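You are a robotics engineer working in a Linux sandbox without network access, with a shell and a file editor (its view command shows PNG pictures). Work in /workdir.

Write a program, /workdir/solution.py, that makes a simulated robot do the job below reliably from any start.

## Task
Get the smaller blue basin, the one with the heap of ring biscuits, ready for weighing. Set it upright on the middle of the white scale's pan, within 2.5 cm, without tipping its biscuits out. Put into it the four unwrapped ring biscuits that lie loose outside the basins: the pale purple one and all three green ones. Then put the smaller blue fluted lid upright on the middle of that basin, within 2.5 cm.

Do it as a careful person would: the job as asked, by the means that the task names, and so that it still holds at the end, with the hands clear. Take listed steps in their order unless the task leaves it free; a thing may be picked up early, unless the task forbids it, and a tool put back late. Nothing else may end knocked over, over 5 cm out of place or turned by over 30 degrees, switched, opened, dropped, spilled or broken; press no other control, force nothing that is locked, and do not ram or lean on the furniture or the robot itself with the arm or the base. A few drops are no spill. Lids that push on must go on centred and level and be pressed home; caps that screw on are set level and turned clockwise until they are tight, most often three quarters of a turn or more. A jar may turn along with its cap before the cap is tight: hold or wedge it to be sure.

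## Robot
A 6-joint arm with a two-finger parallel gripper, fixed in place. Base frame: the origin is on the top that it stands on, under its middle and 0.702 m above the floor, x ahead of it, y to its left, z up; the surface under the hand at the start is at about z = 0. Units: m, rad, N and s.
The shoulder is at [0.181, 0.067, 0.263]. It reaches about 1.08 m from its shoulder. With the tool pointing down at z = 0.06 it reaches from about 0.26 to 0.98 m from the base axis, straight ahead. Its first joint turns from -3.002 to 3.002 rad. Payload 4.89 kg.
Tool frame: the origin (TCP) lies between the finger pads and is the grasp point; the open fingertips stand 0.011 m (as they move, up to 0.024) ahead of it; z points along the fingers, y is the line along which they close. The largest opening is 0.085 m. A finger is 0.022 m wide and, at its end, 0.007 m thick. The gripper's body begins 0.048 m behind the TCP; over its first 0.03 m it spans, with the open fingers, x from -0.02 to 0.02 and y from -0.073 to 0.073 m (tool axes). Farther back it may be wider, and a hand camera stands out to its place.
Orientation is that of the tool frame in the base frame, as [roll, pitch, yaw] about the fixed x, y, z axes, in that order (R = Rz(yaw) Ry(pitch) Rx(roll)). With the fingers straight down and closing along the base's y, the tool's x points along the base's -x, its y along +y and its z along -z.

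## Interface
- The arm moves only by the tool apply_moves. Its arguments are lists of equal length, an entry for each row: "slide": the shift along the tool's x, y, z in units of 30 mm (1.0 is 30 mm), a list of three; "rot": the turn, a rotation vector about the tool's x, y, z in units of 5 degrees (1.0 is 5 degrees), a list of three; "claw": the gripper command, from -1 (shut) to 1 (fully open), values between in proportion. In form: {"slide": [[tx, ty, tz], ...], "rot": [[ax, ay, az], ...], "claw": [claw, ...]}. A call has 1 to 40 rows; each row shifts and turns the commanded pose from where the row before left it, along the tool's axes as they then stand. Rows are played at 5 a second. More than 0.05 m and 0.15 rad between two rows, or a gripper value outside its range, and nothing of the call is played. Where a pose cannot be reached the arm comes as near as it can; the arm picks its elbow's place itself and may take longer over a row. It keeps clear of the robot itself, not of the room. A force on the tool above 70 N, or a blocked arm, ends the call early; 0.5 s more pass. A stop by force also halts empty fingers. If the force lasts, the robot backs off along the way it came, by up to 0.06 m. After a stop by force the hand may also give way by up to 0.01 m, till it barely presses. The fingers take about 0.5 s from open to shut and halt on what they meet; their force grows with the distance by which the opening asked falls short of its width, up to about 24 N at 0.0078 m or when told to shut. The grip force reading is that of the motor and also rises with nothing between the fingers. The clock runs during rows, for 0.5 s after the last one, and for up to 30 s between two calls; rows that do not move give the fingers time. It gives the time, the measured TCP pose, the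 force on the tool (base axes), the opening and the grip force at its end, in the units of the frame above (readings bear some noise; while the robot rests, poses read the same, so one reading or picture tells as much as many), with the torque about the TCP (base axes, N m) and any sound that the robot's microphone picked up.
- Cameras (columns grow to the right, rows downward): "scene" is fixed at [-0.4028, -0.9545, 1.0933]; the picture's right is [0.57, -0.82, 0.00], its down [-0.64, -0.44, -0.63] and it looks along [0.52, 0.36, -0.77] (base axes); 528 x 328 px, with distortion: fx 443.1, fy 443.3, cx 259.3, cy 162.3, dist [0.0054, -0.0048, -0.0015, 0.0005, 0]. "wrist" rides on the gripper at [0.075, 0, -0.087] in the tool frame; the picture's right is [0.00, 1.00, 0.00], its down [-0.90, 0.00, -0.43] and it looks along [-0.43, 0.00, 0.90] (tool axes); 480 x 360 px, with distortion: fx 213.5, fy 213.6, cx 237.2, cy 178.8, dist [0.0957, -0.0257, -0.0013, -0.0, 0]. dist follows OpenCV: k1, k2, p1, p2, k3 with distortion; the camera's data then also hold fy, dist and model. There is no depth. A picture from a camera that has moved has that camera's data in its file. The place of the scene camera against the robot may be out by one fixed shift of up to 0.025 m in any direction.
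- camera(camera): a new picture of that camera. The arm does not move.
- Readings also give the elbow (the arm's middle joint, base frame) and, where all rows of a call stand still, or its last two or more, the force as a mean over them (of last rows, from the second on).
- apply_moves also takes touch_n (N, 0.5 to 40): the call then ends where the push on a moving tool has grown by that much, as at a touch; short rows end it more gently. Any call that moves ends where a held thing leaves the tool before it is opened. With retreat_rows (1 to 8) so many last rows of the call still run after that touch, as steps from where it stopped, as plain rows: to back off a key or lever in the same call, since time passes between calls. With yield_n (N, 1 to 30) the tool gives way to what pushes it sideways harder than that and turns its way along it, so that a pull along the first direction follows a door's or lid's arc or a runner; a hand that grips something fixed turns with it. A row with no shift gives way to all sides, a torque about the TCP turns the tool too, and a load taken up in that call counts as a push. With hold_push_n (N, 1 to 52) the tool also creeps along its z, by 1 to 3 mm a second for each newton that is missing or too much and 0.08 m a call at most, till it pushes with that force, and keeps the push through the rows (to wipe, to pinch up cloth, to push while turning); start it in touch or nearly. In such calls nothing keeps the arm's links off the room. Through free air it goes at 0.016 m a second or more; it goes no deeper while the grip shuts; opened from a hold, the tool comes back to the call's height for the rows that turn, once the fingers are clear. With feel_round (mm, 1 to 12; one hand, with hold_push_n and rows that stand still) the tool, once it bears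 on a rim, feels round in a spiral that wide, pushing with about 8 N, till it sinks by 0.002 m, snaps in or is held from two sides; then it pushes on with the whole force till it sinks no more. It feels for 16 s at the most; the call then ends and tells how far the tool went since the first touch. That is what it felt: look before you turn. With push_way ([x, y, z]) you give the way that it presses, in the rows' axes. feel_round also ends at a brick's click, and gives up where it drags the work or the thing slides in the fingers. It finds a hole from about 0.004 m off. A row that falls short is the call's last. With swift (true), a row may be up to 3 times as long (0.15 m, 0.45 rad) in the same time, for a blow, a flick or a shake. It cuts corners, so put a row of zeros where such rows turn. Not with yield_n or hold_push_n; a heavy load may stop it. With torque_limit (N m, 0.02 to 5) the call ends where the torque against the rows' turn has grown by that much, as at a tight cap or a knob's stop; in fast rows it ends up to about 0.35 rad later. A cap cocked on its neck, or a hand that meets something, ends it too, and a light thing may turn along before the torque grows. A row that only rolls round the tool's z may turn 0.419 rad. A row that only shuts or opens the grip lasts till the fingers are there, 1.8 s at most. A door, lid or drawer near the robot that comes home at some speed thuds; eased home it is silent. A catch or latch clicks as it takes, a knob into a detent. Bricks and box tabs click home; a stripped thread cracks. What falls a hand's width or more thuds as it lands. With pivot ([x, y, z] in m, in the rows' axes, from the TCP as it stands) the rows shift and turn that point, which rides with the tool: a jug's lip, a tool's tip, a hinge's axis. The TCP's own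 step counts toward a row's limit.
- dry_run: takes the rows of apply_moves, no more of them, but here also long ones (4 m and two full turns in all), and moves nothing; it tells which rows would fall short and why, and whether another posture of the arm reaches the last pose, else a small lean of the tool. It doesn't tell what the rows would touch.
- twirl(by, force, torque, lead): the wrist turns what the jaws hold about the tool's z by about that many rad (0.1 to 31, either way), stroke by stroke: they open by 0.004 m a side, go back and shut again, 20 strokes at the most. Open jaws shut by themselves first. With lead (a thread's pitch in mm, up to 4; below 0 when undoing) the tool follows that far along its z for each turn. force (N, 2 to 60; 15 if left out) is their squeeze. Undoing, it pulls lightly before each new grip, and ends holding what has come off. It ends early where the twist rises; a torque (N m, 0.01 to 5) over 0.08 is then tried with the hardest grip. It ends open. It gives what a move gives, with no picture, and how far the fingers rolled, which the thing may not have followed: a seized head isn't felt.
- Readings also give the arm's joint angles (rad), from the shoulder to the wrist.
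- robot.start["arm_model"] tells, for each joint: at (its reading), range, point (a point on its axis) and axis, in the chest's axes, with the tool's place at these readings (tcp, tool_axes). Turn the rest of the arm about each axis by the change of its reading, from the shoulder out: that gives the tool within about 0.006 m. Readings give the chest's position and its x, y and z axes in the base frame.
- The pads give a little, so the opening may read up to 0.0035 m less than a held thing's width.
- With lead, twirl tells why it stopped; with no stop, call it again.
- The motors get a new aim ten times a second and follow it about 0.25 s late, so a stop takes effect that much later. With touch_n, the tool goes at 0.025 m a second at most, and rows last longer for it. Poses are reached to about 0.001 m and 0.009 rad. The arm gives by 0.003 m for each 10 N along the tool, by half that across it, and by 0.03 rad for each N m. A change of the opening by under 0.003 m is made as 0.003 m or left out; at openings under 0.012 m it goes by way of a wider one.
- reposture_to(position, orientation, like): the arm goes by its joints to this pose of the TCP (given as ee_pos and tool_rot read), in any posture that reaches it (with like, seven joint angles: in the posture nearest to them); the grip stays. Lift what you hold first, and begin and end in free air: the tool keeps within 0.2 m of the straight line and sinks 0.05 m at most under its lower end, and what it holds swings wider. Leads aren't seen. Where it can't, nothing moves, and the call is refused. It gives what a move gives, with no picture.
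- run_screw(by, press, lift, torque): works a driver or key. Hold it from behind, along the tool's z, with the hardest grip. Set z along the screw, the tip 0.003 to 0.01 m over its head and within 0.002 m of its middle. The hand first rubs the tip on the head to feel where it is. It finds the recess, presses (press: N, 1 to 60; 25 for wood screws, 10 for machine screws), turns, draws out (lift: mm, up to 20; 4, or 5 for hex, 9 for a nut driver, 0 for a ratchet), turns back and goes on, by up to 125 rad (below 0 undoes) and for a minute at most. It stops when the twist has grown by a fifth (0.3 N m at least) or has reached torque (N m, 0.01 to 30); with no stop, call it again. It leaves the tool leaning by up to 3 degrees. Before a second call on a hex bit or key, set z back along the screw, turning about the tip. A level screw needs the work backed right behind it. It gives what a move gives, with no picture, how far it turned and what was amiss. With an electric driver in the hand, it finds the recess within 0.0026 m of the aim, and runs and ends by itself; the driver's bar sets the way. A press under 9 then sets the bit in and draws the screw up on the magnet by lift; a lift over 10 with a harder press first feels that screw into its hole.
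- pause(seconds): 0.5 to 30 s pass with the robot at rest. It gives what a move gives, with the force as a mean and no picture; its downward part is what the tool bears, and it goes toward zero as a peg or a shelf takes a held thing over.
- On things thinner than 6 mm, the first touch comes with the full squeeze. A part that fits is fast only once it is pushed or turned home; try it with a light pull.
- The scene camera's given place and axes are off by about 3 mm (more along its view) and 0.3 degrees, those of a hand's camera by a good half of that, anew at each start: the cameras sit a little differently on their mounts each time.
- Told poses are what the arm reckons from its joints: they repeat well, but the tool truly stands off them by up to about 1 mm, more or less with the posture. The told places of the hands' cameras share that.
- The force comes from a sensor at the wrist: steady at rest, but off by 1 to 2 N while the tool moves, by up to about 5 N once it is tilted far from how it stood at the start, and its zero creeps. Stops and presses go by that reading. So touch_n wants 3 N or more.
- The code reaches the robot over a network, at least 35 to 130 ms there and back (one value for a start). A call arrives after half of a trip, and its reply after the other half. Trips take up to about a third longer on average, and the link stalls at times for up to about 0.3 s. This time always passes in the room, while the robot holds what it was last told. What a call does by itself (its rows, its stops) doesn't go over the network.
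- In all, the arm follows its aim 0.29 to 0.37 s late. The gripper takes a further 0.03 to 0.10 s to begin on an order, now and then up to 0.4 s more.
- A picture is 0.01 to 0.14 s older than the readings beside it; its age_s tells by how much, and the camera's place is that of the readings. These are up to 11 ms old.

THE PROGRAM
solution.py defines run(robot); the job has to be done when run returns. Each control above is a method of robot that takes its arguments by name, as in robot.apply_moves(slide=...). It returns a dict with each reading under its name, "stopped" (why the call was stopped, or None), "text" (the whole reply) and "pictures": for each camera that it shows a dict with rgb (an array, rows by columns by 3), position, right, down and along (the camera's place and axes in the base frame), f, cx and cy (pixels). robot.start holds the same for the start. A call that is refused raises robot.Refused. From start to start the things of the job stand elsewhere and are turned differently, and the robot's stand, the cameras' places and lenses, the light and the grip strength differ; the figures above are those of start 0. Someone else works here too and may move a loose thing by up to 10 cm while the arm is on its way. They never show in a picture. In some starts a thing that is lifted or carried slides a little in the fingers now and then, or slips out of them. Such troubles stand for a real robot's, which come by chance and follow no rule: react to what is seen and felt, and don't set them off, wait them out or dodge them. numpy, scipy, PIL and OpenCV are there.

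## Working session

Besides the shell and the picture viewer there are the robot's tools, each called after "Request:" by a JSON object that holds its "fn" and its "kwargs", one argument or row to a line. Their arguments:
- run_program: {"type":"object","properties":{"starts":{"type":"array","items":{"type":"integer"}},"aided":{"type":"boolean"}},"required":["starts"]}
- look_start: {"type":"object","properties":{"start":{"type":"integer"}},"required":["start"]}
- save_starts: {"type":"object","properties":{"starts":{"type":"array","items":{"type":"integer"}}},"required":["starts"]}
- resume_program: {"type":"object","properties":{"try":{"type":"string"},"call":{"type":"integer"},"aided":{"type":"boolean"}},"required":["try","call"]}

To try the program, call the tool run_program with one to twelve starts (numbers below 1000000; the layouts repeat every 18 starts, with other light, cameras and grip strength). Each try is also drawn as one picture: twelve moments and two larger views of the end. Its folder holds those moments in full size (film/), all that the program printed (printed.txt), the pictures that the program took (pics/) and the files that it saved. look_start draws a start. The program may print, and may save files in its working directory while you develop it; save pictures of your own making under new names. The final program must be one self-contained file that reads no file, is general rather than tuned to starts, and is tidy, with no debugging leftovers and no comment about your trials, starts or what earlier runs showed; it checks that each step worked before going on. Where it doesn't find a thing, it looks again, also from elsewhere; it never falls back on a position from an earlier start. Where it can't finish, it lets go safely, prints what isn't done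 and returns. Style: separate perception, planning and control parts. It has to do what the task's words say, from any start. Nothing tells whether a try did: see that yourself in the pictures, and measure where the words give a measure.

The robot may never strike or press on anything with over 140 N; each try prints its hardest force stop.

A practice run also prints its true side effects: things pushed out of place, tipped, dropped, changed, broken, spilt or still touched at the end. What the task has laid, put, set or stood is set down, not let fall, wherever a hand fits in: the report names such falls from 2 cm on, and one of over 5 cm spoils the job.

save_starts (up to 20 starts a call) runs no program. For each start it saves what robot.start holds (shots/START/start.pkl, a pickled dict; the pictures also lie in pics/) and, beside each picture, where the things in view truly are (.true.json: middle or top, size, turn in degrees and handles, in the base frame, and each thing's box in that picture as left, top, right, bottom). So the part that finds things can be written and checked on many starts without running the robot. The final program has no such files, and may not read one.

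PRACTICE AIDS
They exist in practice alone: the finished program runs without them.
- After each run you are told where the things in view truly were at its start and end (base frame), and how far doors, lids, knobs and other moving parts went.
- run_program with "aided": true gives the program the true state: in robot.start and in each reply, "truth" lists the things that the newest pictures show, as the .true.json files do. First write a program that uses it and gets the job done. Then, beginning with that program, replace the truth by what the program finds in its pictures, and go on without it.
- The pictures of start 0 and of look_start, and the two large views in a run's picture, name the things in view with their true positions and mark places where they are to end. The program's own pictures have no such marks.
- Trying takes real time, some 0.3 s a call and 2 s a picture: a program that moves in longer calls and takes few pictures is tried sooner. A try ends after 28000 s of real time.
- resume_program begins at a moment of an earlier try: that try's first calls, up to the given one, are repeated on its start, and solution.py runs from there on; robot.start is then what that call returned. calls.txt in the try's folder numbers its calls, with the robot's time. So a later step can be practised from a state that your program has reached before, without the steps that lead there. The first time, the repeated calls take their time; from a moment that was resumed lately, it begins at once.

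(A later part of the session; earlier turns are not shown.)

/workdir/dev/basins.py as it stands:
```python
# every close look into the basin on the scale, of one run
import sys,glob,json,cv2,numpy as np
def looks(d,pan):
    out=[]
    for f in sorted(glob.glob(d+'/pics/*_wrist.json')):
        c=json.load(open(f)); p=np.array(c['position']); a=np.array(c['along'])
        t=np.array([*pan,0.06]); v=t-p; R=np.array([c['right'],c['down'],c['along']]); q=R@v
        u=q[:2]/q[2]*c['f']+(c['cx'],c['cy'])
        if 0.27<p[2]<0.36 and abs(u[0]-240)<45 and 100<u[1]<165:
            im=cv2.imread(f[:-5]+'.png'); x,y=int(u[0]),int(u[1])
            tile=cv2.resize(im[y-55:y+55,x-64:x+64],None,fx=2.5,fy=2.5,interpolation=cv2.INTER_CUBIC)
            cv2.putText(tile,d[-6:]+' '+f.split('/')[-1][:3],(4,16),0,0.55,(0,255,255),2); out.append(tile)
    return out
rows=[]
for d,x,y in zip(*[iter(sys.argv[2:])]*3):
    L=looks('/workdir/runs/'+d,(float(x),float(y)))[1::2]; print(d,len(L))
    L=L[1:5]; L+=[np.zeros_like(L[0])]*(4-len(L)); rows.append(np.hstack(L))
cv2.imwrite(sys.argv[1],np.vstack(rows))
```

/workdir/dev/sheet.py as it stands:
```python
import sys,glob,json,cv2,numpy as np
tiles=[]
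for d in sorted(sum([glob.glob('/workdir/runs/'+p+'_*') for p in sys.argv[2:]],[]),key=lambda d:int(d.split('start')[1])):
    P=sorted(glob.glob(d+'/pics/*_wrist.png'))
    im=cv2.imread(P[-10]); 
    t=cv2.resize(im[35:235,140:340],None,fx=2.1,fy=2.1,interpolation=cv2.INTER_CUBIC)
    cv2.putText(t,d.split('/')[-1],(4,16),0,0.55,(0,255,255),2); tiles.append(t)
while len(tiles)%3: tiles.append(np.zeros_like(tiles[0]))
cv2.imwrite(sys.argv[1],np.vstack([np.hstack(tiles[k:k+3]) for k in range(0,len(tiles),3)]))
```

View /workdir/view/b065.png

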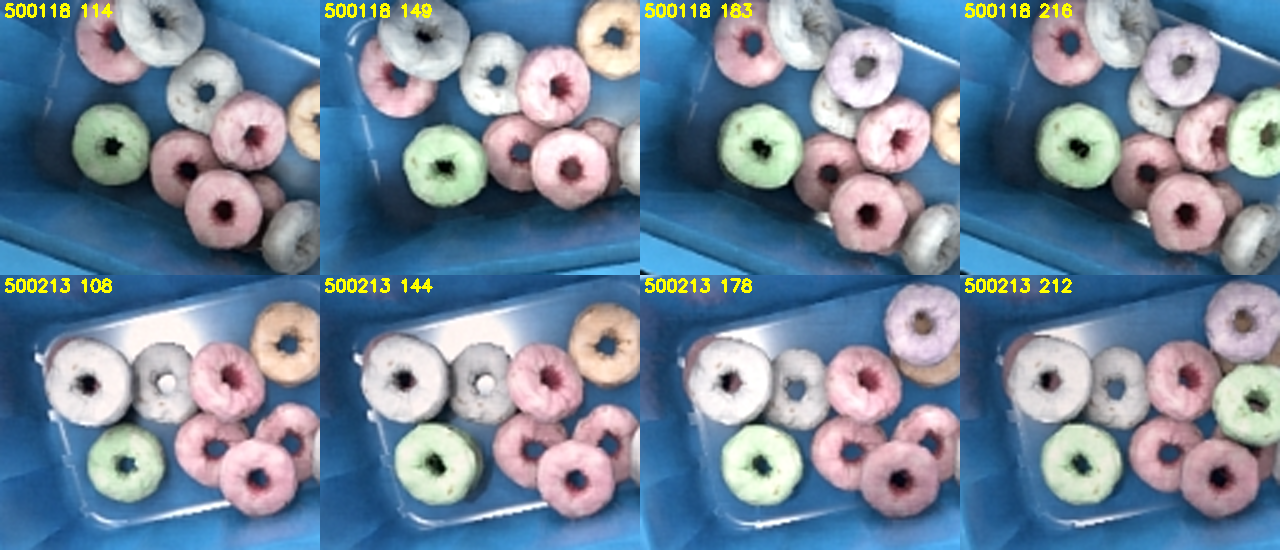

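Request:
{"fn": "run_program", "kwargs": {
  "starts": [600164,600183,600202,600221,600240,600259,600278,600297,600316,600335],
  "aided": false
}}

```text
start 600164: the program ran to its end; ended at 342 s after 217 calls; force stops 0; side effects: none; picture: runs/066_start600164/film.png
truly, at the start (base frame, m): small serving basin middle [0.414, -0.442, 0.034], turned 135.0 degrees; scale pan top [0.195, -0.836, 0.043], turned 16.0 degrees; ring biscuit middle [0.455, -0.566, 0.007], turned 52.0 degrees; ring biscuit middle [0.644, -0.77, 0.008], turned -60.0 degrees; ring biscuit middle [0.165, -0.603, 0.014], turned -131.0 degrees; ring biscuit middle [0.549, -0.515, 0.008], turned -132.0 degrees; small fluted lid middle [0.371, -0.766, 0.028], turned 132.0 degrees; large fluted lid middle [-0.201, -0.635, 0.27], turned 126.0 degrees; crumpled film bag middle [0.131, -0.46, 0.008], its own corners [[0.121, -0.392, 0.008], [0.067, -0.436, 0.009], [0.137, -0.522, 0.007], [0.191, -0.478, 0.007]], 100% lying open; cloth-covered box middle [-0.33, -0.549, 0.126], turned 135.0 degrees
truly, at the end (base frame, m): small serving basin middle [0.195, -0.841, 0.077], turned -164.0 degrees; small fluted lid middle [0.197, -0.843, 0.125], turned -164.0 degrees; digital scale middle [0.199, -0.851, 0.024], turned 16.0 degrees; scale power key middle [0.17, -0.938, 0.033], slid to -0.0 (shut 0.0, open 0.002); rubber scrap middle [0.2, -0.673, 0.008], turned 135.0 degrees; wallet flap middle [0.044, -0.843, 0.026], turned to -0.0 degrees (shut 0.0, open 175.0); paper receipt middle [0.042, -0.812, 0.019], its own corners [[0.083, -0.794, 0.019], [0.052, -0.769, 0.019], [0.001, -0.83, 0.019], [0.031, -0.856, 0.019]], 100% lying open; leather wallet middle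 [0.04, -0.846, 0.013], turned 132.0 degrees; ring biscuit packet middle [0.069, -0.96, 0.015], turned 144.0 degrees; ring biscuit packet middle [0.081, -1.001, 0.026], turned -171.0 degrees; four-ring packet middle [0.443, -0.655, 0.012], turned 132.0 degrees; phone neck holder middle [0.211, -1.109, 0.015], turned 135.0 degrees; full carrier bag middle [0.553, -0.686, 0.029], turned 123.0 degrees; crumpled film bag middle [0.131, -0.46, 0.008], its own corners [[0.121, -0.392, 0.008], [0.067, -0.436, 0.009], [0.137, -0.522, 0.007], [0.191, -0.478, 0.007]], 100% lying open
truly, parts that move: wallet flap turns from 0 (shut) to 175 (open) degrees: -0 at the start, -0 to -0 on the way, -0 at the end; scale tare key slides from 0 (shut) to 2 (open) mm: -0 at the start, -0 to -0 on the way, -0 at the end; scale power key slides from 0 (shut) to 2 (open) mm: -0 at the start, -0 to -0 on the way, -0 at the end
The job is done.

start 600183: the program ran to its end; ended at 330 s after 210 calls; force stops 0; side effects: none; picture: runs/066_start600183/film.png
truly, at the start (base frame, m): small serving basin middle [0.379, -0.406, 0.034], turned 135.0 degrees; scale pan top [0.16, -0.8, 0.043], turned 16.0 degrees; ring biscuit middle [0.512, -0.29, 0.007], turned -2.0 degrees; ring biscuit middle [0.526, -0.455, 0.008], turned -49.0 degrees; ring biscuit middle [0.211, -0.535, 0.014], turned 8.0 degrees; ring biscuit middle [0.575, -0.407, 0.008], turned 113.0 degrees; small fluted lid middle [0.335, -0.73, 0.028], turned 132.0 degrees; ring biscuit middle [0.42, -0.403, 0.025], turned 81.0 degrees; ring biscuit middle [0.428, -0.388, 0.011], turned 129.0 degrees; ring biscuit middle [0.394, -0.415, 0.017], turned -118.0 degrees; ring biscuit middle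 [0.376, -0.429, 0.03], turned 149.0 degrees; ring biscuit middle [0.349, -0.404, 0.026], turned -145.0 degrees; ring biscuit middle [0.369, -0.397, 0.011], turned -74.0 degrees; ring biscuit middle [0.335, -0.412, 0.011], turned 32.0 degrees; ring biscuit middle [0.317, -0.427, 0.019], turned -38.0 degrees; ring biscuit middle [0.361, -0.452, 0.011], turned -28.0 degrees
truly, at the end (base frame, m): small serving basin middle [0.156, -0.807, 0.077], turned -164.0 degrees; small fluted lid middle [0.157, -0.808, 0.125], turned -164.0 degrees; scale tare key middle [0.234, -0.874, 0.033], slid to -0.0 (shut 0.0, open 0.002); digital scale middle [0.163, -0.816, 0.024], turned 16.0 degrees; scale power key middle [0.134, -0.903, 0.033], slid to -0.0 (shut 0.0, open 0.002); wallet flap middle [0.009, -0.807, 0.026], turned to -0.0 degrees (shut 0.0, open 175.0); ring biscuit packet middle [0.045, -0.965, 0.026], turned -171.0 degrees; ring biscuit packet middle [0.034, -0.925, 0.015], turned 144.0 degrees; rubber scrap middle [0.165, -0.637, 0.008], turned 135.0 degrees; paper receipt middle [0.007, -0.777, 0.019], its own corners [[0.048, -0.759, 0.019], [0.017, -0.733, 0.019], [-0.035, -0.795, 0.019], [-0.004, -0.82, 0.019]], 100% lying open; leather wallet middle [0.005, -0.81, 0.013], turned 132.0 degrees; phone neck holder middle [0.175, -1.073, 0.015], turned 135.0 degrees; ring biscuit packet middle [-0.016, -0.927, 0.023], turned -172.0 degrees; ring biscuit packet middle [-0.038, -0.892, 0.023], turned 173.0 degrees; ring biscuit packet middle [-0.029, -0.99, 0.029], turned 169.0 degrees; four-ring packet middle [0.407, -0.62, 0.012], turned 130.0 degrees
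truly, parts that move: scale tare key slides from 0 (shut) to 2 (open) mm: -0 at the start, -0 to -0 on the way, -0 at the end; scale power key slides from 0 (shut) to 2 (open) mm: -0 at the start, -0 to -0 on the way, -0 at the end; wallet flap turns from 0 (shut) to 175 (open) degrees: -0 at the start, -0 to -0 on the way, -0 at the end
The job is done.

start 600202: the program ran to its end; ended at 330 s after 207 calls; force stops 0; side effects: none; picture: runs/066_start600202/film.png
truly, at the start (base frame, m): small serving basin middle [0.343, -0.442, 0.034], turned 135.0 degrees; scale pan top [0.124, -0.836, 0.043], turned 16.0 degrees; ring biscuit middle [0.41, -0.547, 0.007], turned 49.0 degrees; ring biscuit middle [0.61, -0.773, 0.008], turned 158.0 degrees; ring biscuit middle [0.026, -0.62, 0.014], turned 3.0 degrees; ring biscuit middle [0.536, -0.46, 0.008], turned -68.0 degrees; small fluted lid middle [0.3, -0.766, 0.028], turned 132.0 degrees; rubber scrap middle [0.129, -0.673, 0.008], turned 135.0 degrees; ring biscuit middle [0.281, -0.462, 0.019], turned -38.0 degrees; ring biscuit middle [0.341, -0.465, 0.03], turned 149.0 degrees; ring biscuit middle [0.325, -0.488, 0.011], turned -28.0 degrees; four-ring packet middle [0.371, -0.657, 0.012], turned 128.0 degrees; ring biscuit middle [0.313, -0.439, 0.026], turned -145.0 degrees; ring biscuit middle [0.3, -0.448, 0.011], turned 32.0 degrees; crumpled film bag middle [0.06, -0.46, 0.008], its own corners [[0.051, -0.392, 0.008], [-0.004, -0.436, 0.009], [0.066, -0.522, 0.007], [0.12, -0.478, 0.007]], 100% lying open; ring biscuit middle [0.359, -0.45, 0.017], turned -118.0 degrees
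truly, at the end (base frame, m): small serving basin middle [0.122, -0.845, 0.077], turned -164.0 degrees; small fluted lid middle [0.124, -0.843, 0.125], turned -164.0 degrees; digital scale middle [0.129, -0.851, 0.024], turned 16.0 degrees; scale tare key middle [0.199, -0.909, 0.033], slid to -0.0 (shut 0.0, open 0.002); rubber scrap middle [0.129, -0.673, 0.008], turned 135.0 degrees; wallet flap middle [-0.027, -0.843, 0.026], turned to -0.0 degrees (shut 0.0, open 175.0); paper receipt middle [-0.029, -0.812, 0.019], its own corners [[0.012, -0.794, 0.019], [-0.018, -0.769, 0.019], [-0.07, -0.83, 0.019], [-0.039, -0.856, 0.019]], 100% lying open; leather wallet middle [-0.03, -0.846, 0.013], turned 132.0 degrees; ring biscuit packet middle [-0.002, -0.96, 0.015], turned 144.0 degrees; ring biscuit packet middle [0.01, -1.001, 0.026], turned -171.0 degrees; phone neck holder middle [0.14, -1.109, 0.015], turned 135.0 degrees; four-ring packet middle [0.372, -0.656, 0.012], turned 132.0 degrees; ring biscuit packet middle [-0.051, -0.962, 0.023], turned -172.0 degrees; ring biscuit packet middle [-0.073, -0.927, 0.023], turned 173.0 degrees; full carrier bag middle [0.482, -0.686, 0.029], turned 123.0 degrees; ring biscuit packet middle [-0.068, -1.036, 0.045], turned -128.0 degrees
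truly, parts that move: scale tare key slides from 0 (shut) to 2 (open) mm: -0 at the start, -0 to -0 on the way, -0 at the end; scale power key slides from 0 (shut) to 2 (open) mm: -0 at the start, -0 to -0 on the way, -0 at the end; wallet flap turns from 0 (shut) to 175 (open) degrees: -0 at the start, -0 to -0 on the way, -0 at the end
The job is done.

start 600221: the program ran to its end; ended at 374 s after 233 calls; force stops 0; side effects: none; picture: runs/066_start600221/film.png
truly, at the start (base frame, m): small serving basin middle [0.343, -0.371, 0.034], turned 135.0 degrees; scale pan top [0.124, -0.765, 0.043], turned 16.0 degrees; ring biscuit middle [0.422, -0.504, 0.007], turned 22.0 degrees; ring biscuit middle [0.522, -0.413, 0.008], turned 39.0 degrees; ring biscuit middle [0.106, -0.537, 0.014], turned 170.0 degrees; ring biscuit middle [0.57, -0.345, 0.008], turned 178.0 degrees; small fluted lid middle [0.3, -0.695, 0.028], turned 132.0 degrees; large fluted lid middle [-0.272, -0.564, 0.27], turned 126.0 degrees; spare self-seal bag middle [-0.346, -0.439, 0.25], its own corners [[-0.287, -0.404, 0.249], [-0.348, -0.371, 0.249], [-0.401, -0.468, 0.25], [-0.34, -0.501, 0.251]], 100% lying open; spare self-seal bag middle [-0.347, -0.441, 0.248], its own corners [[-0.289, -0.406, 0.248], [-0.351, -0.374, 0.248], [-0.402, -0.472, 0.248], [-0.34, -0.504, 0.248]], 100% lying open; rubber scrap middle [0.129, -0.602, 0.008], turned 135.0 degrees; top self-seal bag middle [-0.347, -0.436, 0.252], its own corners [[-0.286, -0.404, 0.251], [-0.346, -0.368, 0.251], [-0.404, -0.462, 0.252], [-0.344, -0.498, 0.252]], 100% lying open; spare self-seal bag middle [-0.349, -0.438, 0.249], its own corners [[-0.288, -0.408, 0.249], [-0.346, -0.37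, 0.248], [-0.407, -0.462, 0.249], [-0.349, -0.5, 0.249]], 100% lying open; paper receipt middle [-0.029, -0.742, 0.019], its own corners [[0.012, -0.724, 0.019], [-0.018, -0.698, 0.019], [-0.07, -0.759, 0.019], [-0.039, -0.785, 0.019]], 100% lying open; crumpled film bag middle [0.06, -0.389, 0.008], its own corners [[0.051, -0.322, 0.008], [-0.004, -0.366, 0.009], [0.066, -0.452, 0.007], [0.12, -0.408, 0.007]], 100% lying open; wallet flap middle [-0.027, -0.772, 0.026], turned to -0.0 degrees (shut 0.0, open 175.0)
truly, at the end (base frame, m): small serving basin middle [0.123, -0.771, 0.077], turned 16.0 degrees; small fluted lid middle [0.124, -0.771, 0.125], turned -164.0 degrees; digital scale middle [0.129, -0.78, 0.024], turned 16.0 degrees; wallet flap middle [-0.027, -0.772, 0.026], turned to -0.0 degrees (shut 0.0, open 175.0); rubber scrap middle [0.129, -0.602, 0.008], turned 135.0 degrees; ring biscuit packet middle [-0.002, -0.889, 0.015], turned 144.0 degrees; ring biscuit packet middle [0.01, -0.93, 0.026], turned -171.0 degrees; paper receipt middle [-0.029, -0.742, 0.019], its own corners [[0.012, -0.724, 0.019], [-0.018, -0.698, 0.019], [-0.07, -0.759, 0.019], [-0.039, -0.785, 0.019]], 100% lying open; leather wallet middle [-0.03, -0.775, 0.013], turned 132.0 degrees; phone neck holder middle [0.14, -1.038, 0.015], turned 135.0 degrees; ring biscuit packet middle [-0.051, -0.891, 0.023], turned -172.0 degrees; ring biscuit packet middle [-0.073, -0.857, 0.023], turned 173.0 degrees; ring biscuit packet middle [-0.068, -0.965, 0.045], turned -128.0 degrees; ring biscuit packet middle [-0.064, -0.955, 0.029], turned 169.0 degrees; four-ring packet middle [0.373, -0.584, 0.012], turned 131.0 degrees; four-ring packet middle [-0.081, -0.936, 0.014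], turned 166.0 degrees
truly, parts that move: wallet flap turns from 0 (shut) to 175 (open) degrees: -0 at the start, -0 to -0 on the way, -0 at the end; scale tare key slides from 0 (shut) to 2 (open) mm: -0 at the start, -0 to -0 on the way, -0 at the end; scale power key slides from 0 (shut) to 2 (open) mm: -0 at the start, -0 to -0 on the way, -0 at the end
Looking again, as what is held touches something.
The job is done.

start 600240: the program ran to its end; ended at 354 s after 220 calls; force stops 0; side effects: none; picture: runs/066_start600240/film.png
truly, at the start (base frame, m): small serving basin middle [0.379, -0.406, 0.034], turned 135.0 degrees; scale pan top [0.16, -0.8, 0.043], turned 16.0 degrees; ring biscuit middle [0.573, -0.364, 0.007], turned 44.0 degrees; ring biscuit middle [0.667, -0.753, 0.008], turned 114.0 degrees; ring biscuit middle [0.21, -0.497, 0.014], turned -89.0 degrees; ring biscuit middle [0.521, -0.462, 0.008], turned -122.0 degrees; small fluted lid middle [0.335, -0.73, 0.028], turned 132.0 degrees; ring biscuit middle [0.376, -0.429, 0.03], turned 149.0 degrees; ring biscuit middle [0.42, -0.403, 0.025], turned 81.0 degrees; ring biscuit middle [0.394, -0.415, 0.017], turned -118.0 degrees; ring biscuit middle [0.349, -0.404, 0.026], turned -145.0 degrees; ring biscuit middle [0.361, -0.452, 0.011], turned -28.0 degrees; ring biscuit middle [0.428, -0.388, 0.011], turned 129.0 degrees; ring biscuit middle [0.369, -0.397, 0.011], turned -74.0 degrees; ring biscuit middle [0.317, -0.427, 0.019], turned -38.0 degrees; ring biscuit middle [0.335, -0.412, 0.011], turned 32.0 degrees
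truly, at the end (base frame, m): small serving basin middle [0.161, -0.801, 0.077], turned -167.0 degrees; small fluted lid middle [0.163, -0.8, 0.125], turned -167.0 degrees; digital scale middle [0.163, -0.816, 0.024], turned 16.0 degrees; scale power key middle [0.134, -0.903, 0.033], slid to -0.0 (shut 0.0, open 0.002); wallet flap middle [0.009, -0.807, 0.026], turned to -0.0 degrees (shut 0.0, open 175.0); paper receipt middle [0.007, -0.777, 0.019], its own corners [[0.048, -0.759, 0.019], [0.017, -0.733, 0.019], [-0.035, -0.795, 0.019], [-0.004, -0.82, 0.019]], 100% lying open; leather wallet middle [0.005, -0.81, 0.013], turned 132.0 degrees; ring biscuit packet middle [0.034, -0.925, 0.015], turned 144.0 degrees; ring biscuit packet middle [0.045, -0.965, 0.026], turned -171.0 degrees; phone neck holder middle [0.175, -1.073, 0.015], turned 135.0 degrees; ring biscuit packet middle [-0.016, -0.927, 0.023], turned -172.0 degrees; four-ring packet middle [0.408, -0.62, 0.012], turned 132.0 degrees; full carrier bag middle [0.518, -0.65, 0.029], turned 122.0 degrees; ring biscuit packet middle [-0.001, -1.092, 0.015], turned 149.0 degrees
truly, parts that move: scale tare key slides from 0 (shut) to 2 (open) mm: -0 at the start, -0 to -0 on the way, -0 at the end; scale power key slides from 0 (shut) to 2 (open) mm: -0 at the start, -0 to -0 on the way, -0 at the end; wallet flap turns from 0 (shut) to 175 (open) degrees: -0 at the start, -0 to -0 on the way, -0 at the end
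The job is done.

start 600259: the program ran to its end; ended at 357 s after 217 calls; force stops 0; side effects: none; picture: runs/066_start600259/film.png
truly, at the start (base frame, m): small serving basin middle [0.379, -0.406, 0.034], turned 135.0 degrees; scale pan top [0.16, -0.8, 0.043], turned 16.0 degrees; ring biscuit middle [0.444, -0.519, 0.007], turned -159.0 degrees; ring biscuit middle [0.659, -0.503, 0.008], turned 7.0 degrees; ring biscuit middle [0.163, -0.505, 0.014], turned 83.0 degrees; ring biscuit middle [0.564, -0.406, 0.008], turned 62.0 degrees; small fluted lid middle [0.335, -0.73, 0.028], turned 132.0 degrees; ring biscuit middle [0.349, -0.404, 0.026], turned -145.0 degrees; ring biscuit middle [0.317, -0.427, 0.019], turned -38.0 degrees; ring biscuit middle [0.376, -0.429, 0.03], turned 149.0 degrees; ring biscuit middle [0.335, -0.412, 0.011], turned 32.0 degrees; ring biscuit middle [0.369, -0.397, 0.011], turned -74.0 degrees; ring biscuit middle [0.361, -0.452, 0.011], turned -28.0 degrees; ring biscuit middle [0.394, -0.415, 0.017], turned -118.0 degrees; ring biscuit middle [0.42, -0.403, 0.025], turned 81.0 degrees; crumpled film bag middle [0.096, -0.424, 0.008], its own corners [[0.086, -0.357, 0.008], [0.032, -0.401, 0.009], [0.101, -0.487, 0.007], [0.156, -0.443, 0.007]], 100% lying open
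truly, at the end (base frame, m): small serving basin middle [0.158, -0.805, 0.077], turned -164.0 degrees; small fluted lid middle [0.159, -0.804, 0.125], turned -163.0 degrees; digital scale middle [0.164, -0.815, 0.024], turned 16.0 degrees; wallet flap middle [0.009, -0.807, 0.026], turned to -0.0 degrees (shut 0.0, open 175.0); paper receipt middle [0.007, -0.777, 0.019], its own corners [[0.048, -0.759, 0.019], [0.017, -0.733, 0.019], [-0.035, -0.795, 0.019], [-0.004, -0.82, 0.019]], 100% lying open; leather wallet middle [0.005, -0.81, 0.013], turned 132.0 degrees; ring biscuit packet middle [0.034, -0.925, 0.015], turned 144.0 degrees; ring biscuit packet middle [0.045, -0.965, 0.026], turned -171.0 degrees; phone neck holder middle [0.175, -1.073, 0.015], turned 135.0 degrees; ring biscuit packet middle [-0.016, -0.927, 0.023], turned -172.0 degrees; ring biscuit packet middle [-0.038, -0.892, 0.023], turned 173.0 degrees; four-ring packet middle [0.41, -0.617, 0.012], turned 128.0 degrees; four-ring packet middle [-0.076, -0.94, 0.03], turned 156.0 degrees; full carrier bag middle [0.517, -0.651, 0.029], turned 123.0 degrees; four-ring packet middle [-0.094, -0.909, 0.014], turned 133.0 degrees; ring biscuit packet middle [-0.001, -1.092, 0.015], turned 149.0 degrees
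truly, parts that move: scale tare key slides from 0 (shut) to 2 (open) mm: -0 at the start, -0 to -0 on the way, -0 at the end; scale power key slides from 0 (shut) to 2 (open) mm: -0 at the start, -0 to -0 on the way, -0 at the end; wallet flap turns from 0 (shut) to 175 (open) degrees: -0 at the start, -0 to -0 on the way, -0 at the end
The job is done.

start 600278: the program ran to its end; ended at 364 s after 219 calls; force stops 0; side effects: none; picture: runs/066_start600278/film.png
truly, at the start (base frame, m): small serving basin middle [0.414, -0.442, 0.034], turned 135.0 degrees; scale pan top [0.195, -0.836, 0.043], turned 16.0 degrees; ring biscuit middle [0.474, -0.555, 0.007], turned -122.0 degrees; ring biscuit middle [0.803, -0.576, 0.008], turned -24.0 degrees; ring biscuit middle [0.239, -0.598, 0.014], turned 51.0 degrees; ring biscuit middle [0.597, -0.453, 0.008], turned -76.0 degrees; small fluted lid middle [0.371, -0.766, 0.028], turned 132.0 degrees; ring biscuit middle [0.455, -0.439, 0.025], turned 81.0 degrees; ring biscuit middle [0.464, -0.424, 0.011], turned 129.0 degrees; ring biscuit middle [0.412, -0.465, 0.03], turned 149.0 degrees; ring biscuit middle [0.384, -0.439, 0.026], turned -145.0 degrees; ring biscuit middle [0.43, -0.45, 0.017], turned -118.0 degrees; ring biscuit middle [0.404, -0.433, 0.011], turned -74.0 degrees; ring biscuit middle [0.37, -0.448, 0.011], turned 32.0 degrees; ring biscuit middle [0.352, -0.462, 0.019], turned -38.0 degrees; ring biscuit middle [0.396, -0.488, 0.011], turned -28.0 degrees
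truly, at the end (base frame, m): small serving basin middle [0.198, -0.839, 0.077], turned -165.0 degrees; small fluted lid middle [0.199, -0.837, 0.125], turned -166.0 degrees; digital scale middle [0.199, -0.851, 0.024], turned 16.0 degrees; rubber scrap middle [0.2, -0.673, 0.008], turned 135.0 degrees; wallet flap middle [0.044, -0.843, 0.026], turned to -0.0 degrees (shut 0.0, open 175.0); paper receipt middle [0.042, -0.812, 0.019], its own corners [[0.083, -0.794, 0.019], [0.052, -0.769, 0.019], [0.001, -0.83, 0.019], [0.031, -0.856, 0.019]], 100% lying open; leather wallet middle [0.04, -0.846, 0.013], turned 132.0 degrees; ring biscuit packet middle [0.069, -0.96, 0.015], turned 144.0 degrees; ring biscuit packet middle [0.081, -1.001, 0.026], turned -171.0 degrees; four-ring packet middle [0.444, -0.655, 0.012], turned 131.0 degrees; phone neck holder middle [0.211, -1.109, 0.015], turned 135.0 degrees; ring biscuit packet middle [0.019, -0.962, 0.023], turned -172.0 degrees; full carrier bag middle [0.552, -0.686, 0.029], turned 123.0 degrees
truly, parts that move: wallet flap turns from 0 (shut) to 175 (open) degrees: -0 at the start, -0 to -0 on the way, -0 at the end; scale tare key slides from 0 (shut) to 2 (open) mm: -0 at the start, -0 to -0 on the way, -0 at the end; scale power key slides from 0 (shut) to 2 (open) mm: -0 at the start, -0 to -0 on the way, -0 at the end
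Looking again, as what is held has slid in the fingers.
The job is done.

start 600297: the program ran to its end; ended at 384 s after 224 calls; force stops 0; side effects: none; picture: runs/066_start600297/film.png
truly, at the start (base frame, m): small serving basin middle [0.343, -0.371, 0.034], turned 135.0 degrees; scale pan top [0.124, -0.765, 0.043], turned 16.0 degrees; ring biscuit middle [0.434, -0.45, 0.007], turned 165.0 degrees; ring biscuit middle [0.631, -0.441, 0.008], turned 122.0 degrees; ring biscuit middle [0.103, -0.338, 0.014], turned 128.0 degrees; ring biscuit middle [0.448, -0.24, 0.008], turned -54.0 degrees; small fluted lid middle [0.3, -0.695, 0.028], turned 132.0 degrees; large fluted lid middle [-0.272, -0.564, 0.27], turned 126.0 degrees; rubber scrap middle [0.129, -0.602, 0.008], turned 135.0 degrees; paper receipt middle [-0.029, -0.742, 0.019], its own corners [[0.012, -0.724, 0.019], [-0.018, -0.698, 0.019], [-0.07, -0.759, 0.019], [-0.039, -0.785, 0.019]], 100% lying open; crumpled film bag middle [0.06, -0.389, 0.008], its own corners [[0.051, -0.322, 0.008], [-0.004, -0.366, 0.009], [0.066, -0.452, 0.007], [0.12, -0.408, 0.007]], 100% lying open; digital scale middle [0.129, -0.78, 0.024], turned 16.0 degrees; wallet flap middle [-0.027, -0.772, 0.026], turned to -0.0 degrees (shut 0.0, open 175.0); leather wallet middle [-0.03, -0.775, 0.013], turned 132.0 degrees
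truly, at the end (base frame, m): small serving basin middle [0.124, -0.768, 0.077], turned -164.0 degrees; small fluted lid middle [0.125, -0.767, 0.125], turned -164.0 degrees; digital scale middle [0.129, -0.78, 0.024], turned 16.0 degrees; scale tare key middle [0.199, -0.838, 0.033], slid to -0.0 (shut 0.0, open 0.002); rubber scrap middle [0.129, -0.602, 0.008], turned 135.0 degrees; wallet flap middle [-0.027, -0.772, 0.026], turned to -0.0 degrees (shut 0.0, open 175.0); paper receipt middle [-0.029, -0.742, 0.019], its own corners [[0.012, -0.724, 0.019], [-0.018, -0.698, 0.019], [-0.07, -0.759, 0.019], [-0.039, -0.785, 0.019]], 100% lying open; leather wallet middle [-0.03, -0.775, 0.013], turned 132.0 degrees; ring biscuit packet middle [-0.002, -0.889, 0.015], turned 144.0 degrees; ring biscuit packet middle [0.01, -0.93, 0.026], turned -171.0 degrees; four-ring packet middle [0.376, -0.581, 0.012], turned 128.0 degrees; phone neck holder middle [0.14, -1.038, 0.015], turned 135.0 degrees; ring biscuit packet middle [-0.051, -0.891, 0.023], turned -172.0 degrees; ring biscuit packet middle [-0.073, -0.857, 0.023], turned 173.0 degrees; full carrier bag middle [0.483, -0.614, 0.029], turned 123.0 degrees; ring biscuit packet middle [-0.068, -0.965, 0.045], turned -128.0 degrees
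truly, parts that move: wallet flap turns from 0 (shut) to 175 (open) degrees: -0 at the start, -0 to -0 on the way, -0 at the end; scale tare key slides from 0 (shut) to 2 (open) mm: -0 at the start, -0 to -0 on the way, -0 at the end; scale power key slides from 0 (shut) to 2 (open) mm: -0 at the start, -0 to -0 on the way, -0 at the end
The job is done.

start 600316: the program ran to its end; ended at 330 s after 209 calls; force stops 0; side effects: none; picture: runs/066_start600316/film.png
truly, at the start (base frame, m): small serving basin middle [0.343, -0.371, 0.034], turned 135.0 degrees; scale pan top [0.124, -0.765, 0.043], turned 16.0 degrees; ring biscuit middle [0.416, -0.488, 0.007], turned -128.0 degrees; ring biscuit middle [0.645, -0.486, 0.008], turned 51.0 degrees; ring biscuit middle [0.162, -0.462, 0.014], turned -122.0 degrees; ring biscuit middle [0.508, -0.313, 0.008], turned 27.0 degrees; small fluted lid middle [0.3, -0.695, 0.028], turned 132.0 degrees; ring biscuit middle [0.313, -0.369, 0.026], turned -145.0 degrees; ring biscuit middle [0.341, -0.394, 0.03], turned 149.0 degrees; ring biscuit middle [0.385, -0.368, 0.025], turned 81.0 degrees; ring biscuit middle [0.359, -0.38, 0.017], turned -118.0 degrees; ring biscuit middle [0.281, -0.392, 0.019], turned -38.0 degrees; ring biscuit middle [0.333, -0.362, 0.011], turned -74.0 degrees; ring biscuit middle [0.3, -0.377, 0.011], turned 32.0 degrees; ring biscuit middle [0.393, -0.353, 0.011], turned 129.0 degrees; ring biscuit middle [0.325, -0.417, 0.011], turned -28.0 degrees
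truly, at the end (base frame, m): small serving basin middle [0.119, -0.767, 0.077], turned -164.0 degrees; small fluted lid middle [0.121, -0.765, 0.125], turned -164.0 degrees; digital scale middle [0.128, -0.78, 0.024], turned 16.0 degrees; scale tare key middle [0.199, -0.838, 0.033], slid to -0.0 (shut 0.0, open 0.002); rubber scrap middle [0.129, -0.602, 0.008], turned 135.0 degrees; wallet flap middle [-0.027, -0.772, 0.026], turned to -0.0 degrees (shut 0.0, open 175.0); paper receipt middle [-0.029, -0.742, 0.019], its own corners [[0.012, -0.724, 0.019], [-0.018, -0.698, 0.019], [-0.07, -0.759, 0.019], [-0.039, -0.785, 0.019]], 100% lying open; ring biscuit packet middle [-0.002, -0.889, 0.015], turned 144.0 degrees; ring biscuit packet middle [0.01, -0.93, 0.026], turned -171.0 degrees; four-ring packet middle [0.372, -0.584, 0.012], turned 131.0 degrees; ring biscuit packet middle [-0.051, -0.891, 0.023], turned -172.0 degrees; ring biscuit packet middle [-0.073, -0.857, 0.023], turned 173.0 degrees; phone neck holder middle [0.14, -1.038, 0.015], turned 135.0 degrees; full carrier bag middle [0.481, -0.616, 0.029], turned 123.0 degrees; ring biscuit packet middle [-0.068, -0.965, 0.045], turned -128.0 degrees; ring biscuit packet middle [-0.064, -0.955, 0.029], turned 169.0 degrees
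truly, parts that move: scale tare key slides from 0 (shut) to 2 (open) mm: -0 at the start, -0 to -0 on the way, -0 at the end; scale power key slides from 0 (shut) to 2 (open) mm: -0 at the start, -0 to -0 on the way, -0 at the end; wallet flap turns from 0 (shut) to 175 (open) degrees: -0 at the start, -0 to -0 on the way, -0 at the end
The job is done.

start 600335: the program ran to its end; ended at 387 s after 233 calls; force stops 0; side effects: none; picture: runs/066_start600335/film.png
truly, at the start (base frame, m): small serving basin middle [0.414, -0.442, 0.034], turned 135.0 degrees; scale pan top [0.195, -0.836, 0.043], turned 16.0 degrees; ring biscuit middle [0.526, -0.502, 0.007], turned 136.0 degrees; ring biscuit middle [0.687, -0.593, 0.008], turned 130.0 degrees; ring biscuit middle [0.004, -0.689, 0.014], turned 103.0 degrees; ring biscuit middle [0.472, -0.569, 0.008], turned -54.0 degrees; small fluted lid middle [0.371, -0.766, 0.028], turned 132.0 degrees
truly, at the end (base frame, m): small serving basin middle [0.192, -0.844, 0.077], turned -163.0 degrees; small fluted lid middle [0.193, -0.845, 0.125], turned -164.0 degrees; digital scale middle [0.199, -0.851, 0.024], turned 16.0 degrees; scale tare key middle [0.27, -0.909, 0.033], slid to -0.0 (shut 0.0, open 0.002); rubber scrap middle [0.2, -0.673, 0.008], turned 135.0 degrees; wallet flap middle [0.044, -0.843, 0.026], turned to -0.0 degrees (shut 0.0, open 175.0); paper receipt middle [0.042, -0.812, 0.019], its own corners [[0.083, -0.794, 0.019], [0.052, -0.769, 0.019], [0.001, -0.83, 0.019], [0.031, -0.856, 0.019]], 100% lying open; leather wallet middle [0.04, -0.846, 0.013], turned 132.0 degrees; ring biscuit packet middle [0.069, -0.96, 0.015], turned 144.0 degrees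; ring biscuit packet middle [0.081, -1.001, 0.026], turned -171.0 degrees; four-ring packet middle [0.444, -0.654, 0.012], turned 130.0 degrees; phone neck holder middle [0.211, -1.109, 0.015], turned 135.0 degrees; ring biscuit packet middle [0.003, -1.036, 0.045], turned -128.0 degrees; ring biscuit packet middle [0.007, -1.026, 0.029], turned 169.0 degrees; full carrier bag middle [0.552, -0.686, 0.029], turned 123.0 degrees; four-ring packet middle [-0.041, -0.976, 0.03], turned 156.0 degrees
truly, parts that move: wallet flap turns from 0 (shut) to 175 (open) degrees: -0 at the start, -0 to -0 on the way, -0 at the end; scale power key slides from 0 (shut) to 2 (open) mm: -0 at the start, -0 to -0 on the way, -0 at the end; scale tare key slides from 0 (shut) to 2 (open) mm: -0 at the start, -0 to -0 on the way, -0 at the end
The job is done.
```

```bash
cd /workdir; python3 dev/sheet.py view/s066.png 066; cmp solution.py dev/final_v6.py && echo same
```

```text
same
```

View /workdir/view/s066.png

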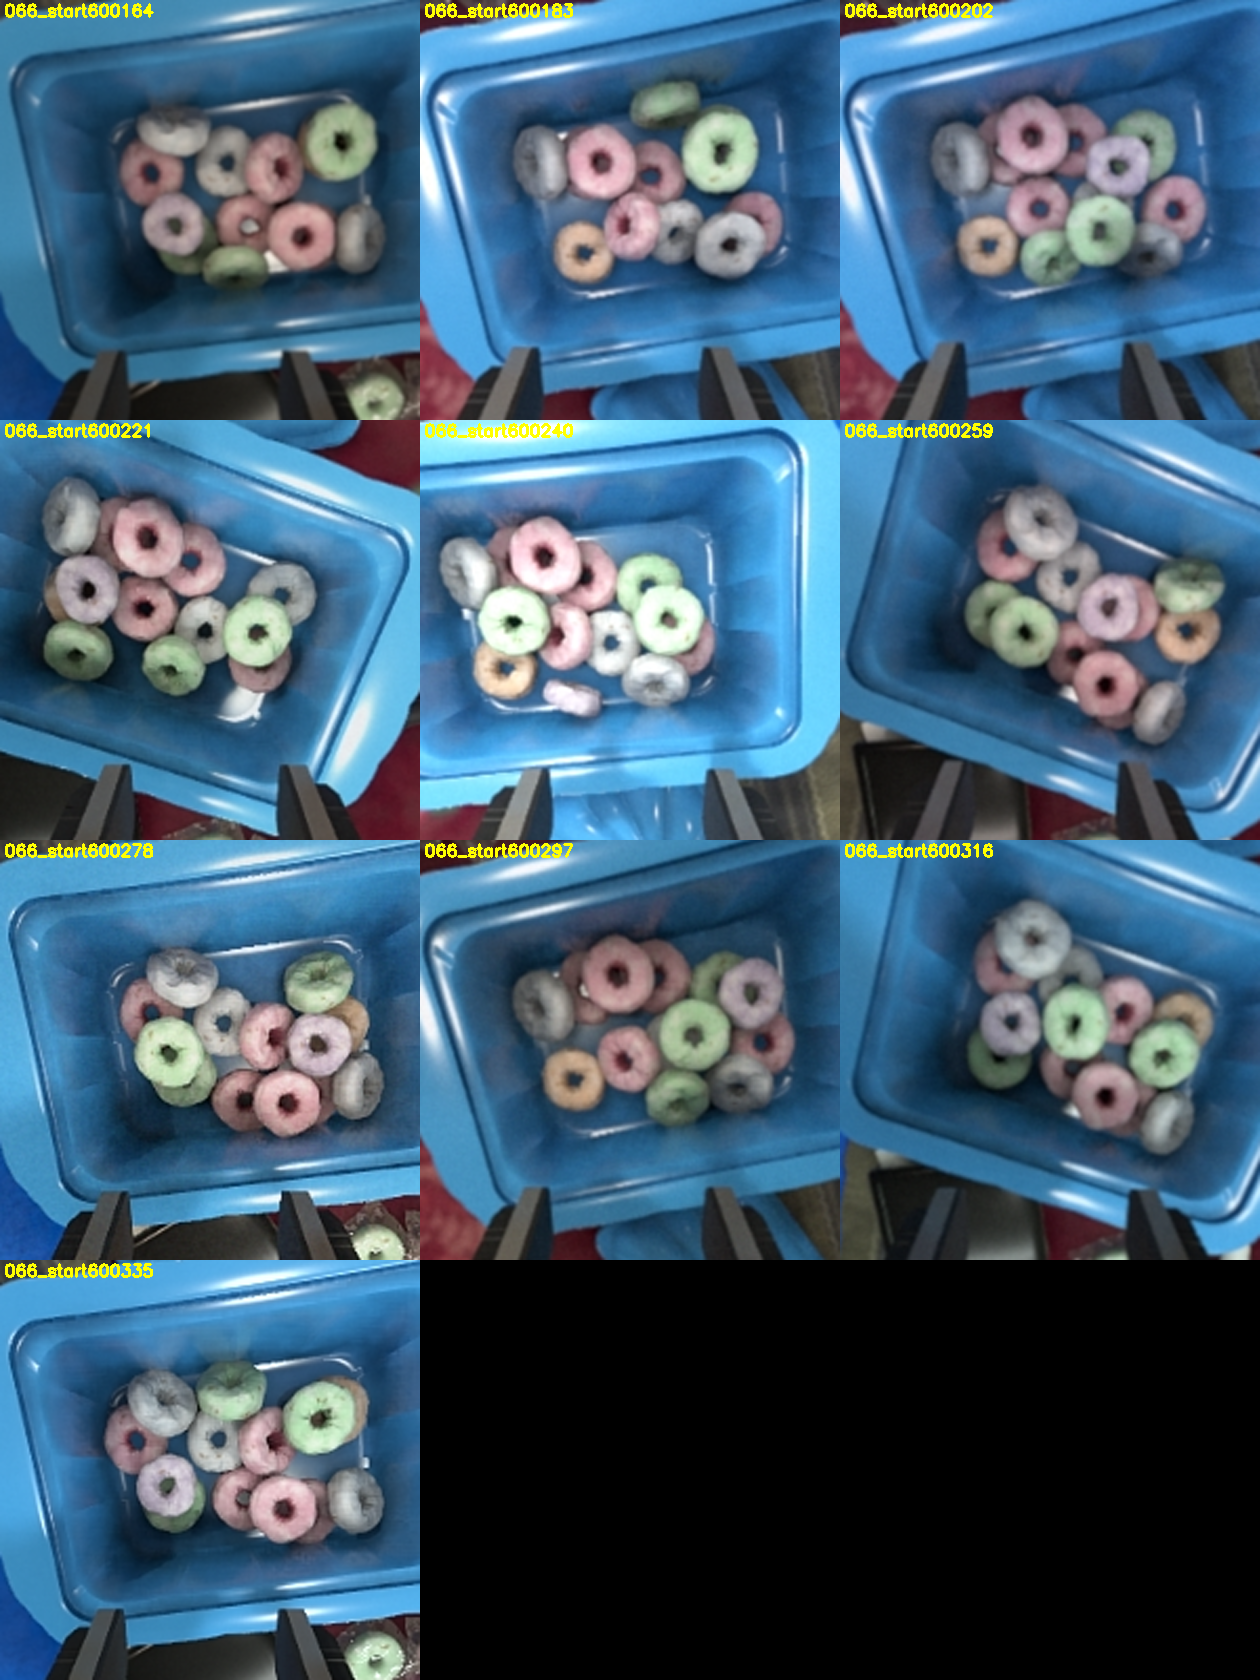

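```bash
cd /workdir; python3 dev/basins.py view/b066.png 066_start600183 0.156 -0.807; grep -n "touches something" -B22 -A6 solution.py | head -90; awk '{print substr($0,1,150)}' runs/066_start600221/calls.txt | head -5
```

```text
066_start600183 6
1183-            return False
1184-
1185-    def follow(self, path, step=0.045):
1186-        """Go along a path through free air, and make sure that the tool has arrived."""
1187-        stop = self._play(self._rows(path, step, self.TURN_STEP, ease=True) + [self.STILL])
1188-        if stop:
1189-            raise Bump(f"the arm was {stop}")
1190-        if norm(self.frame.origin - path[-1, :3]) > 0.012:
1191-            raise Setback("the arm fell short of its aim")
1192-        self.free_force = np.array(self.reading["force"])
1193-
1194-    def carry(self, path, step):
1195-        """Follow a path leg by leg, and make sure after each that the load sits as it did and hangs free."""
1196-        along = np.concatenate([[0], np.cumsum(self._efforts(path, step, self.TURN_STEP))])
1197-        legs = np.minimum(along / along[-1], 0.999) * np.ceil(along[-1] / self.ROWS_A_LEG) // 1
1198-        for leg in np.unique(legs[1:]):
1199-            before = self.free_force
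1200-            self.follow(np.vstack([self.line(), path[1:][legs[1:] == leg]]), step)
1201-            if self.steady_gaps and not self.steady_gaps[0] < self.gap < self.steady_gaps[1]:
1202-                self.steady_gaps = None
1203-                raise Setback("what is held has slid in the fingers")
1204-            if norm(np.maximum(self.free_force - before, (-np.inf, -np.inf, 0))) > self.MOST_DRAG:
1205:                raise Setback("what is held touches something")
1206-
1207-    def go(self, *frames, step=0.03):
1208-        self.follow(self.line(*frames), step)
1209-
1210-    def feel_toward(self, frame, step=0.0025):
1211-        """Go slowly toward a frame, up to the first touch; return the distance that was left."""
1 0.1 s camera
2 16.9 s dry_run
3 18.4 s apply_moves
4 18.6 s dry_run
5 20.9 s apply_moves
```

View /workdir/view/b066.png

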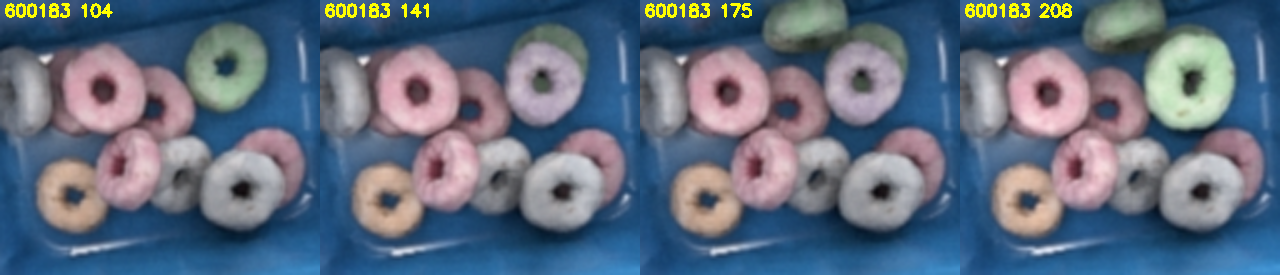

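View /workdir/runs/066_start600221/film.png

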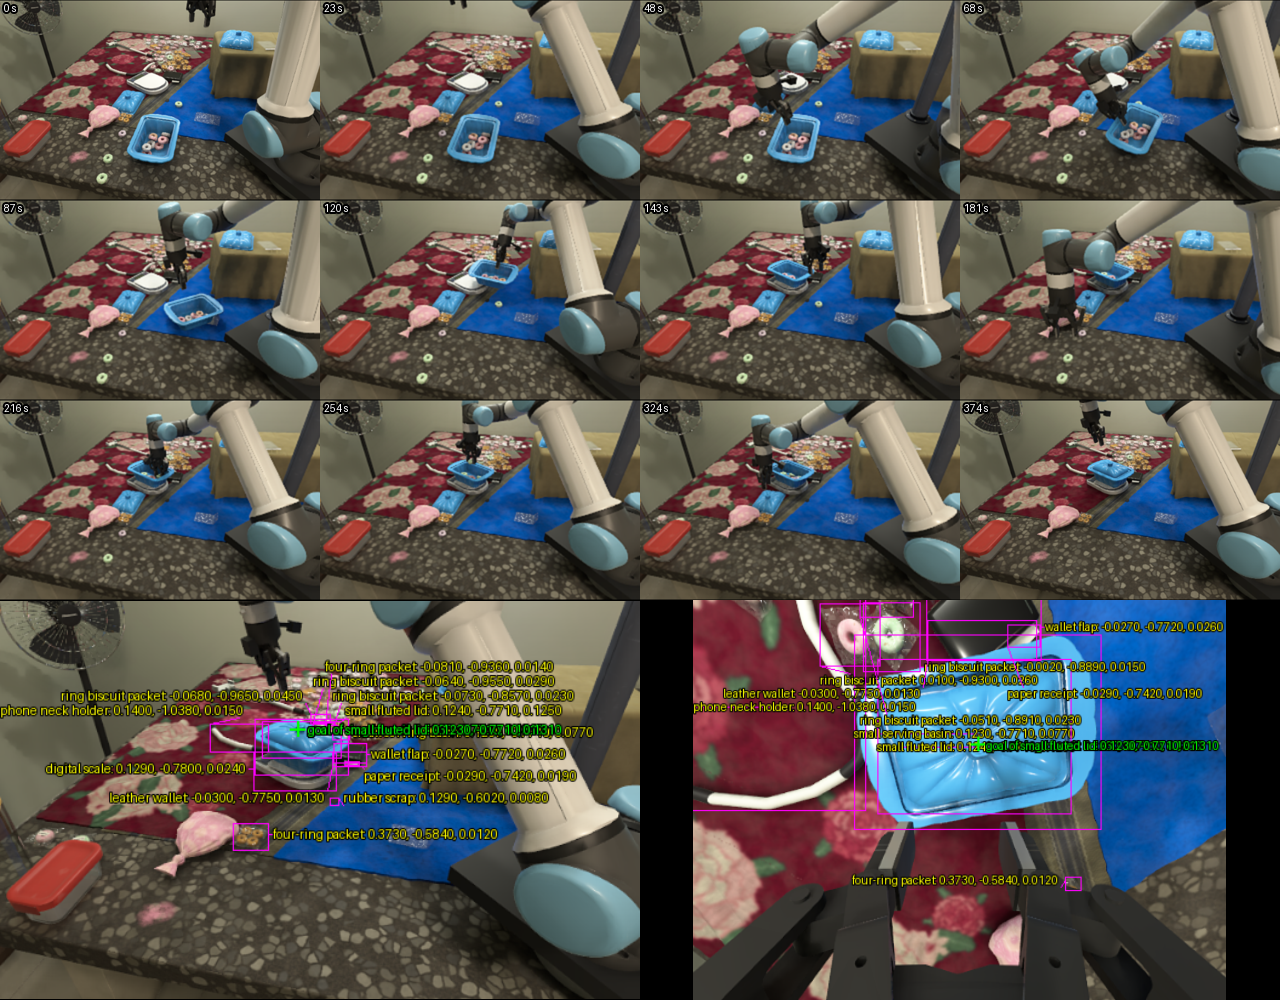

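```bash
cd /workdir; sed -n 14,60p runs/066_start600221/calls.txt | tr '\n' ';'; echo; ls runs/066_start600221/pics | grep png | sed -n 1,70p | tr '\n' ' '; echo; ls runs/066_start600221/film; sed -n 14,60p runs/066_start600278/calls.txt | tr '\n' ';'
```

```text
14 32.4 s dry_run;15 34.9 s apply_moves;16 35.0 s camera;17 36.6 s apply_moves;18 36.7 s camera;19 39.8 s dry_run;20 41.8 s apply_moves;21 41.9 s camera;22 43.6 s apply_moves;23 43.7 s camera;24 45.5 s dry_run;25 48.0 s apply_moves;26 48.1 s camera;27 49.6 s apply_moves;28 49.7 s camera;29 52.3 s apply_moves;30 52.5 s dry_run;31 55.6 s apply_moves;32 55.7 s camera;33 57.7 s apply_moves;34 60.0 s apply_moves;35 61.9 s apply_moves;36 63.6 s apply_moves;37 64.7 s dry_run;38 66.4 s apply_moves;39 68.5 s apply_moves;40 70.5 s apply_moves;41 72.6 s apply_moves;42 74.5 s apply_moves;43 76.4 s apply_moves;44 78.1 s apply_moves;45 78.3 s dry_run;46 79.9 s apply_moves;47 81.6 s apply_moves;48 82.8 s apply_moves;49 84.3 s apply_moves;50 84.6 s dry_run;51 86.6 s apply_moves;52 86.7 s camera;53 88.2 s apply_moves;54 88.3 s camera;55 97.5 s apply_moves;56 97.7 s dry_run;57 100.2 s apply_moves;58 100.3 s camera;59 102.4 s apply_moves;60 104.7 s apply_moves;
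000_scene.png 000_wrist.png 001_scene.png 007_wrist.png 010_wrist.png 014_wrist.png 016_wrist.png 020_wrist.png 022_wrist.png 026_wrist.png 028_wrist.png 032_wrist.png 034_wrist.png 039_wrist.png 064_wrist.png 066_wrist.png 071_wrist.png 088_wrist.png 096_wrist.png 099_wrist.png 102_wrist.png 104_wrist.png 109_wrist.png 121_wrist.png 129_wrist.png 131_wrist.png 135_wrist.png 137_wrist.png 141_wrist.png 156_wrist.png 164_wrist.png 166_wrist.png 170_wrist.png 172_wrist.png 176_wrist.png 190_wrist.png 198_wrist.png 200_wrist.png 203_wrist.png 205_wrist.png 209_wrist.png 221_wrist.png 229_wrist.png 231_wrist.png 234_wrist.png 236_wrist.png 241_wrist.png 246_wrist.png 251_wrist.png 261_wrist.png 263_wrist.png 266_wrist.png 268_wrist.png 
00_0s.png
01_23s.png
02_48s.png
03_68s.png
04_87s.png
05_120s.png
06_143s.png
07_181s.png
08_216s.png
09_254s.png
10_324s.png
11_374s.png
14 27.5 s dry_run;15 29.3 s apply_moves;16 29.4 s camera;17 31.1 s apply_moves;18 31.1 s camera;19 33.3 s dry_run;20 35.6 s apply_moves;21 35.7 s camera;22 37.3 s apply_moves;23 37.4 s camera;24 39.7 s dry_run;25 41.8 s apply_moves;26 41.9 s camera;27 43.6 s apply_moves;28 43.6 s camera;29 45.7 s dry_run;30 47.9 s apply_moves;31 48.0 s camera;32 49.7 s apply_moves;33 49.8 s camera;34 62.3 s dry_run;35 65.7 s apply_moves;36 65.8 s camera;37 67.3 s apply_moves;38 67.4 s camera;39 69.9 s apply_moves;40 70.1 s dry_run;41 75.0 s apply_moves;42 75.1 s camera;43 77.0 s apply_moves;44 79.3 s apply_moves;45 80.6 s apply_moves;46 82.2 s apply_moves;47 83.7 s dry_run;48 85.2 s apply_moves;49 87.4 s apply_moves;50 89.3 s apply_moves;51 91.2 s apply_moves;52 92.8 s apply_moves;53 93.2 s dry_run;54 95.0 s apply_moves;55 96.9 s apply_moves;56 99.0 s apply_moves;57 100.8 s apply_moves;58 103.1 s apply_moves;59 105.8 s apply_moves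;60 107.1 s apply_moves;
```

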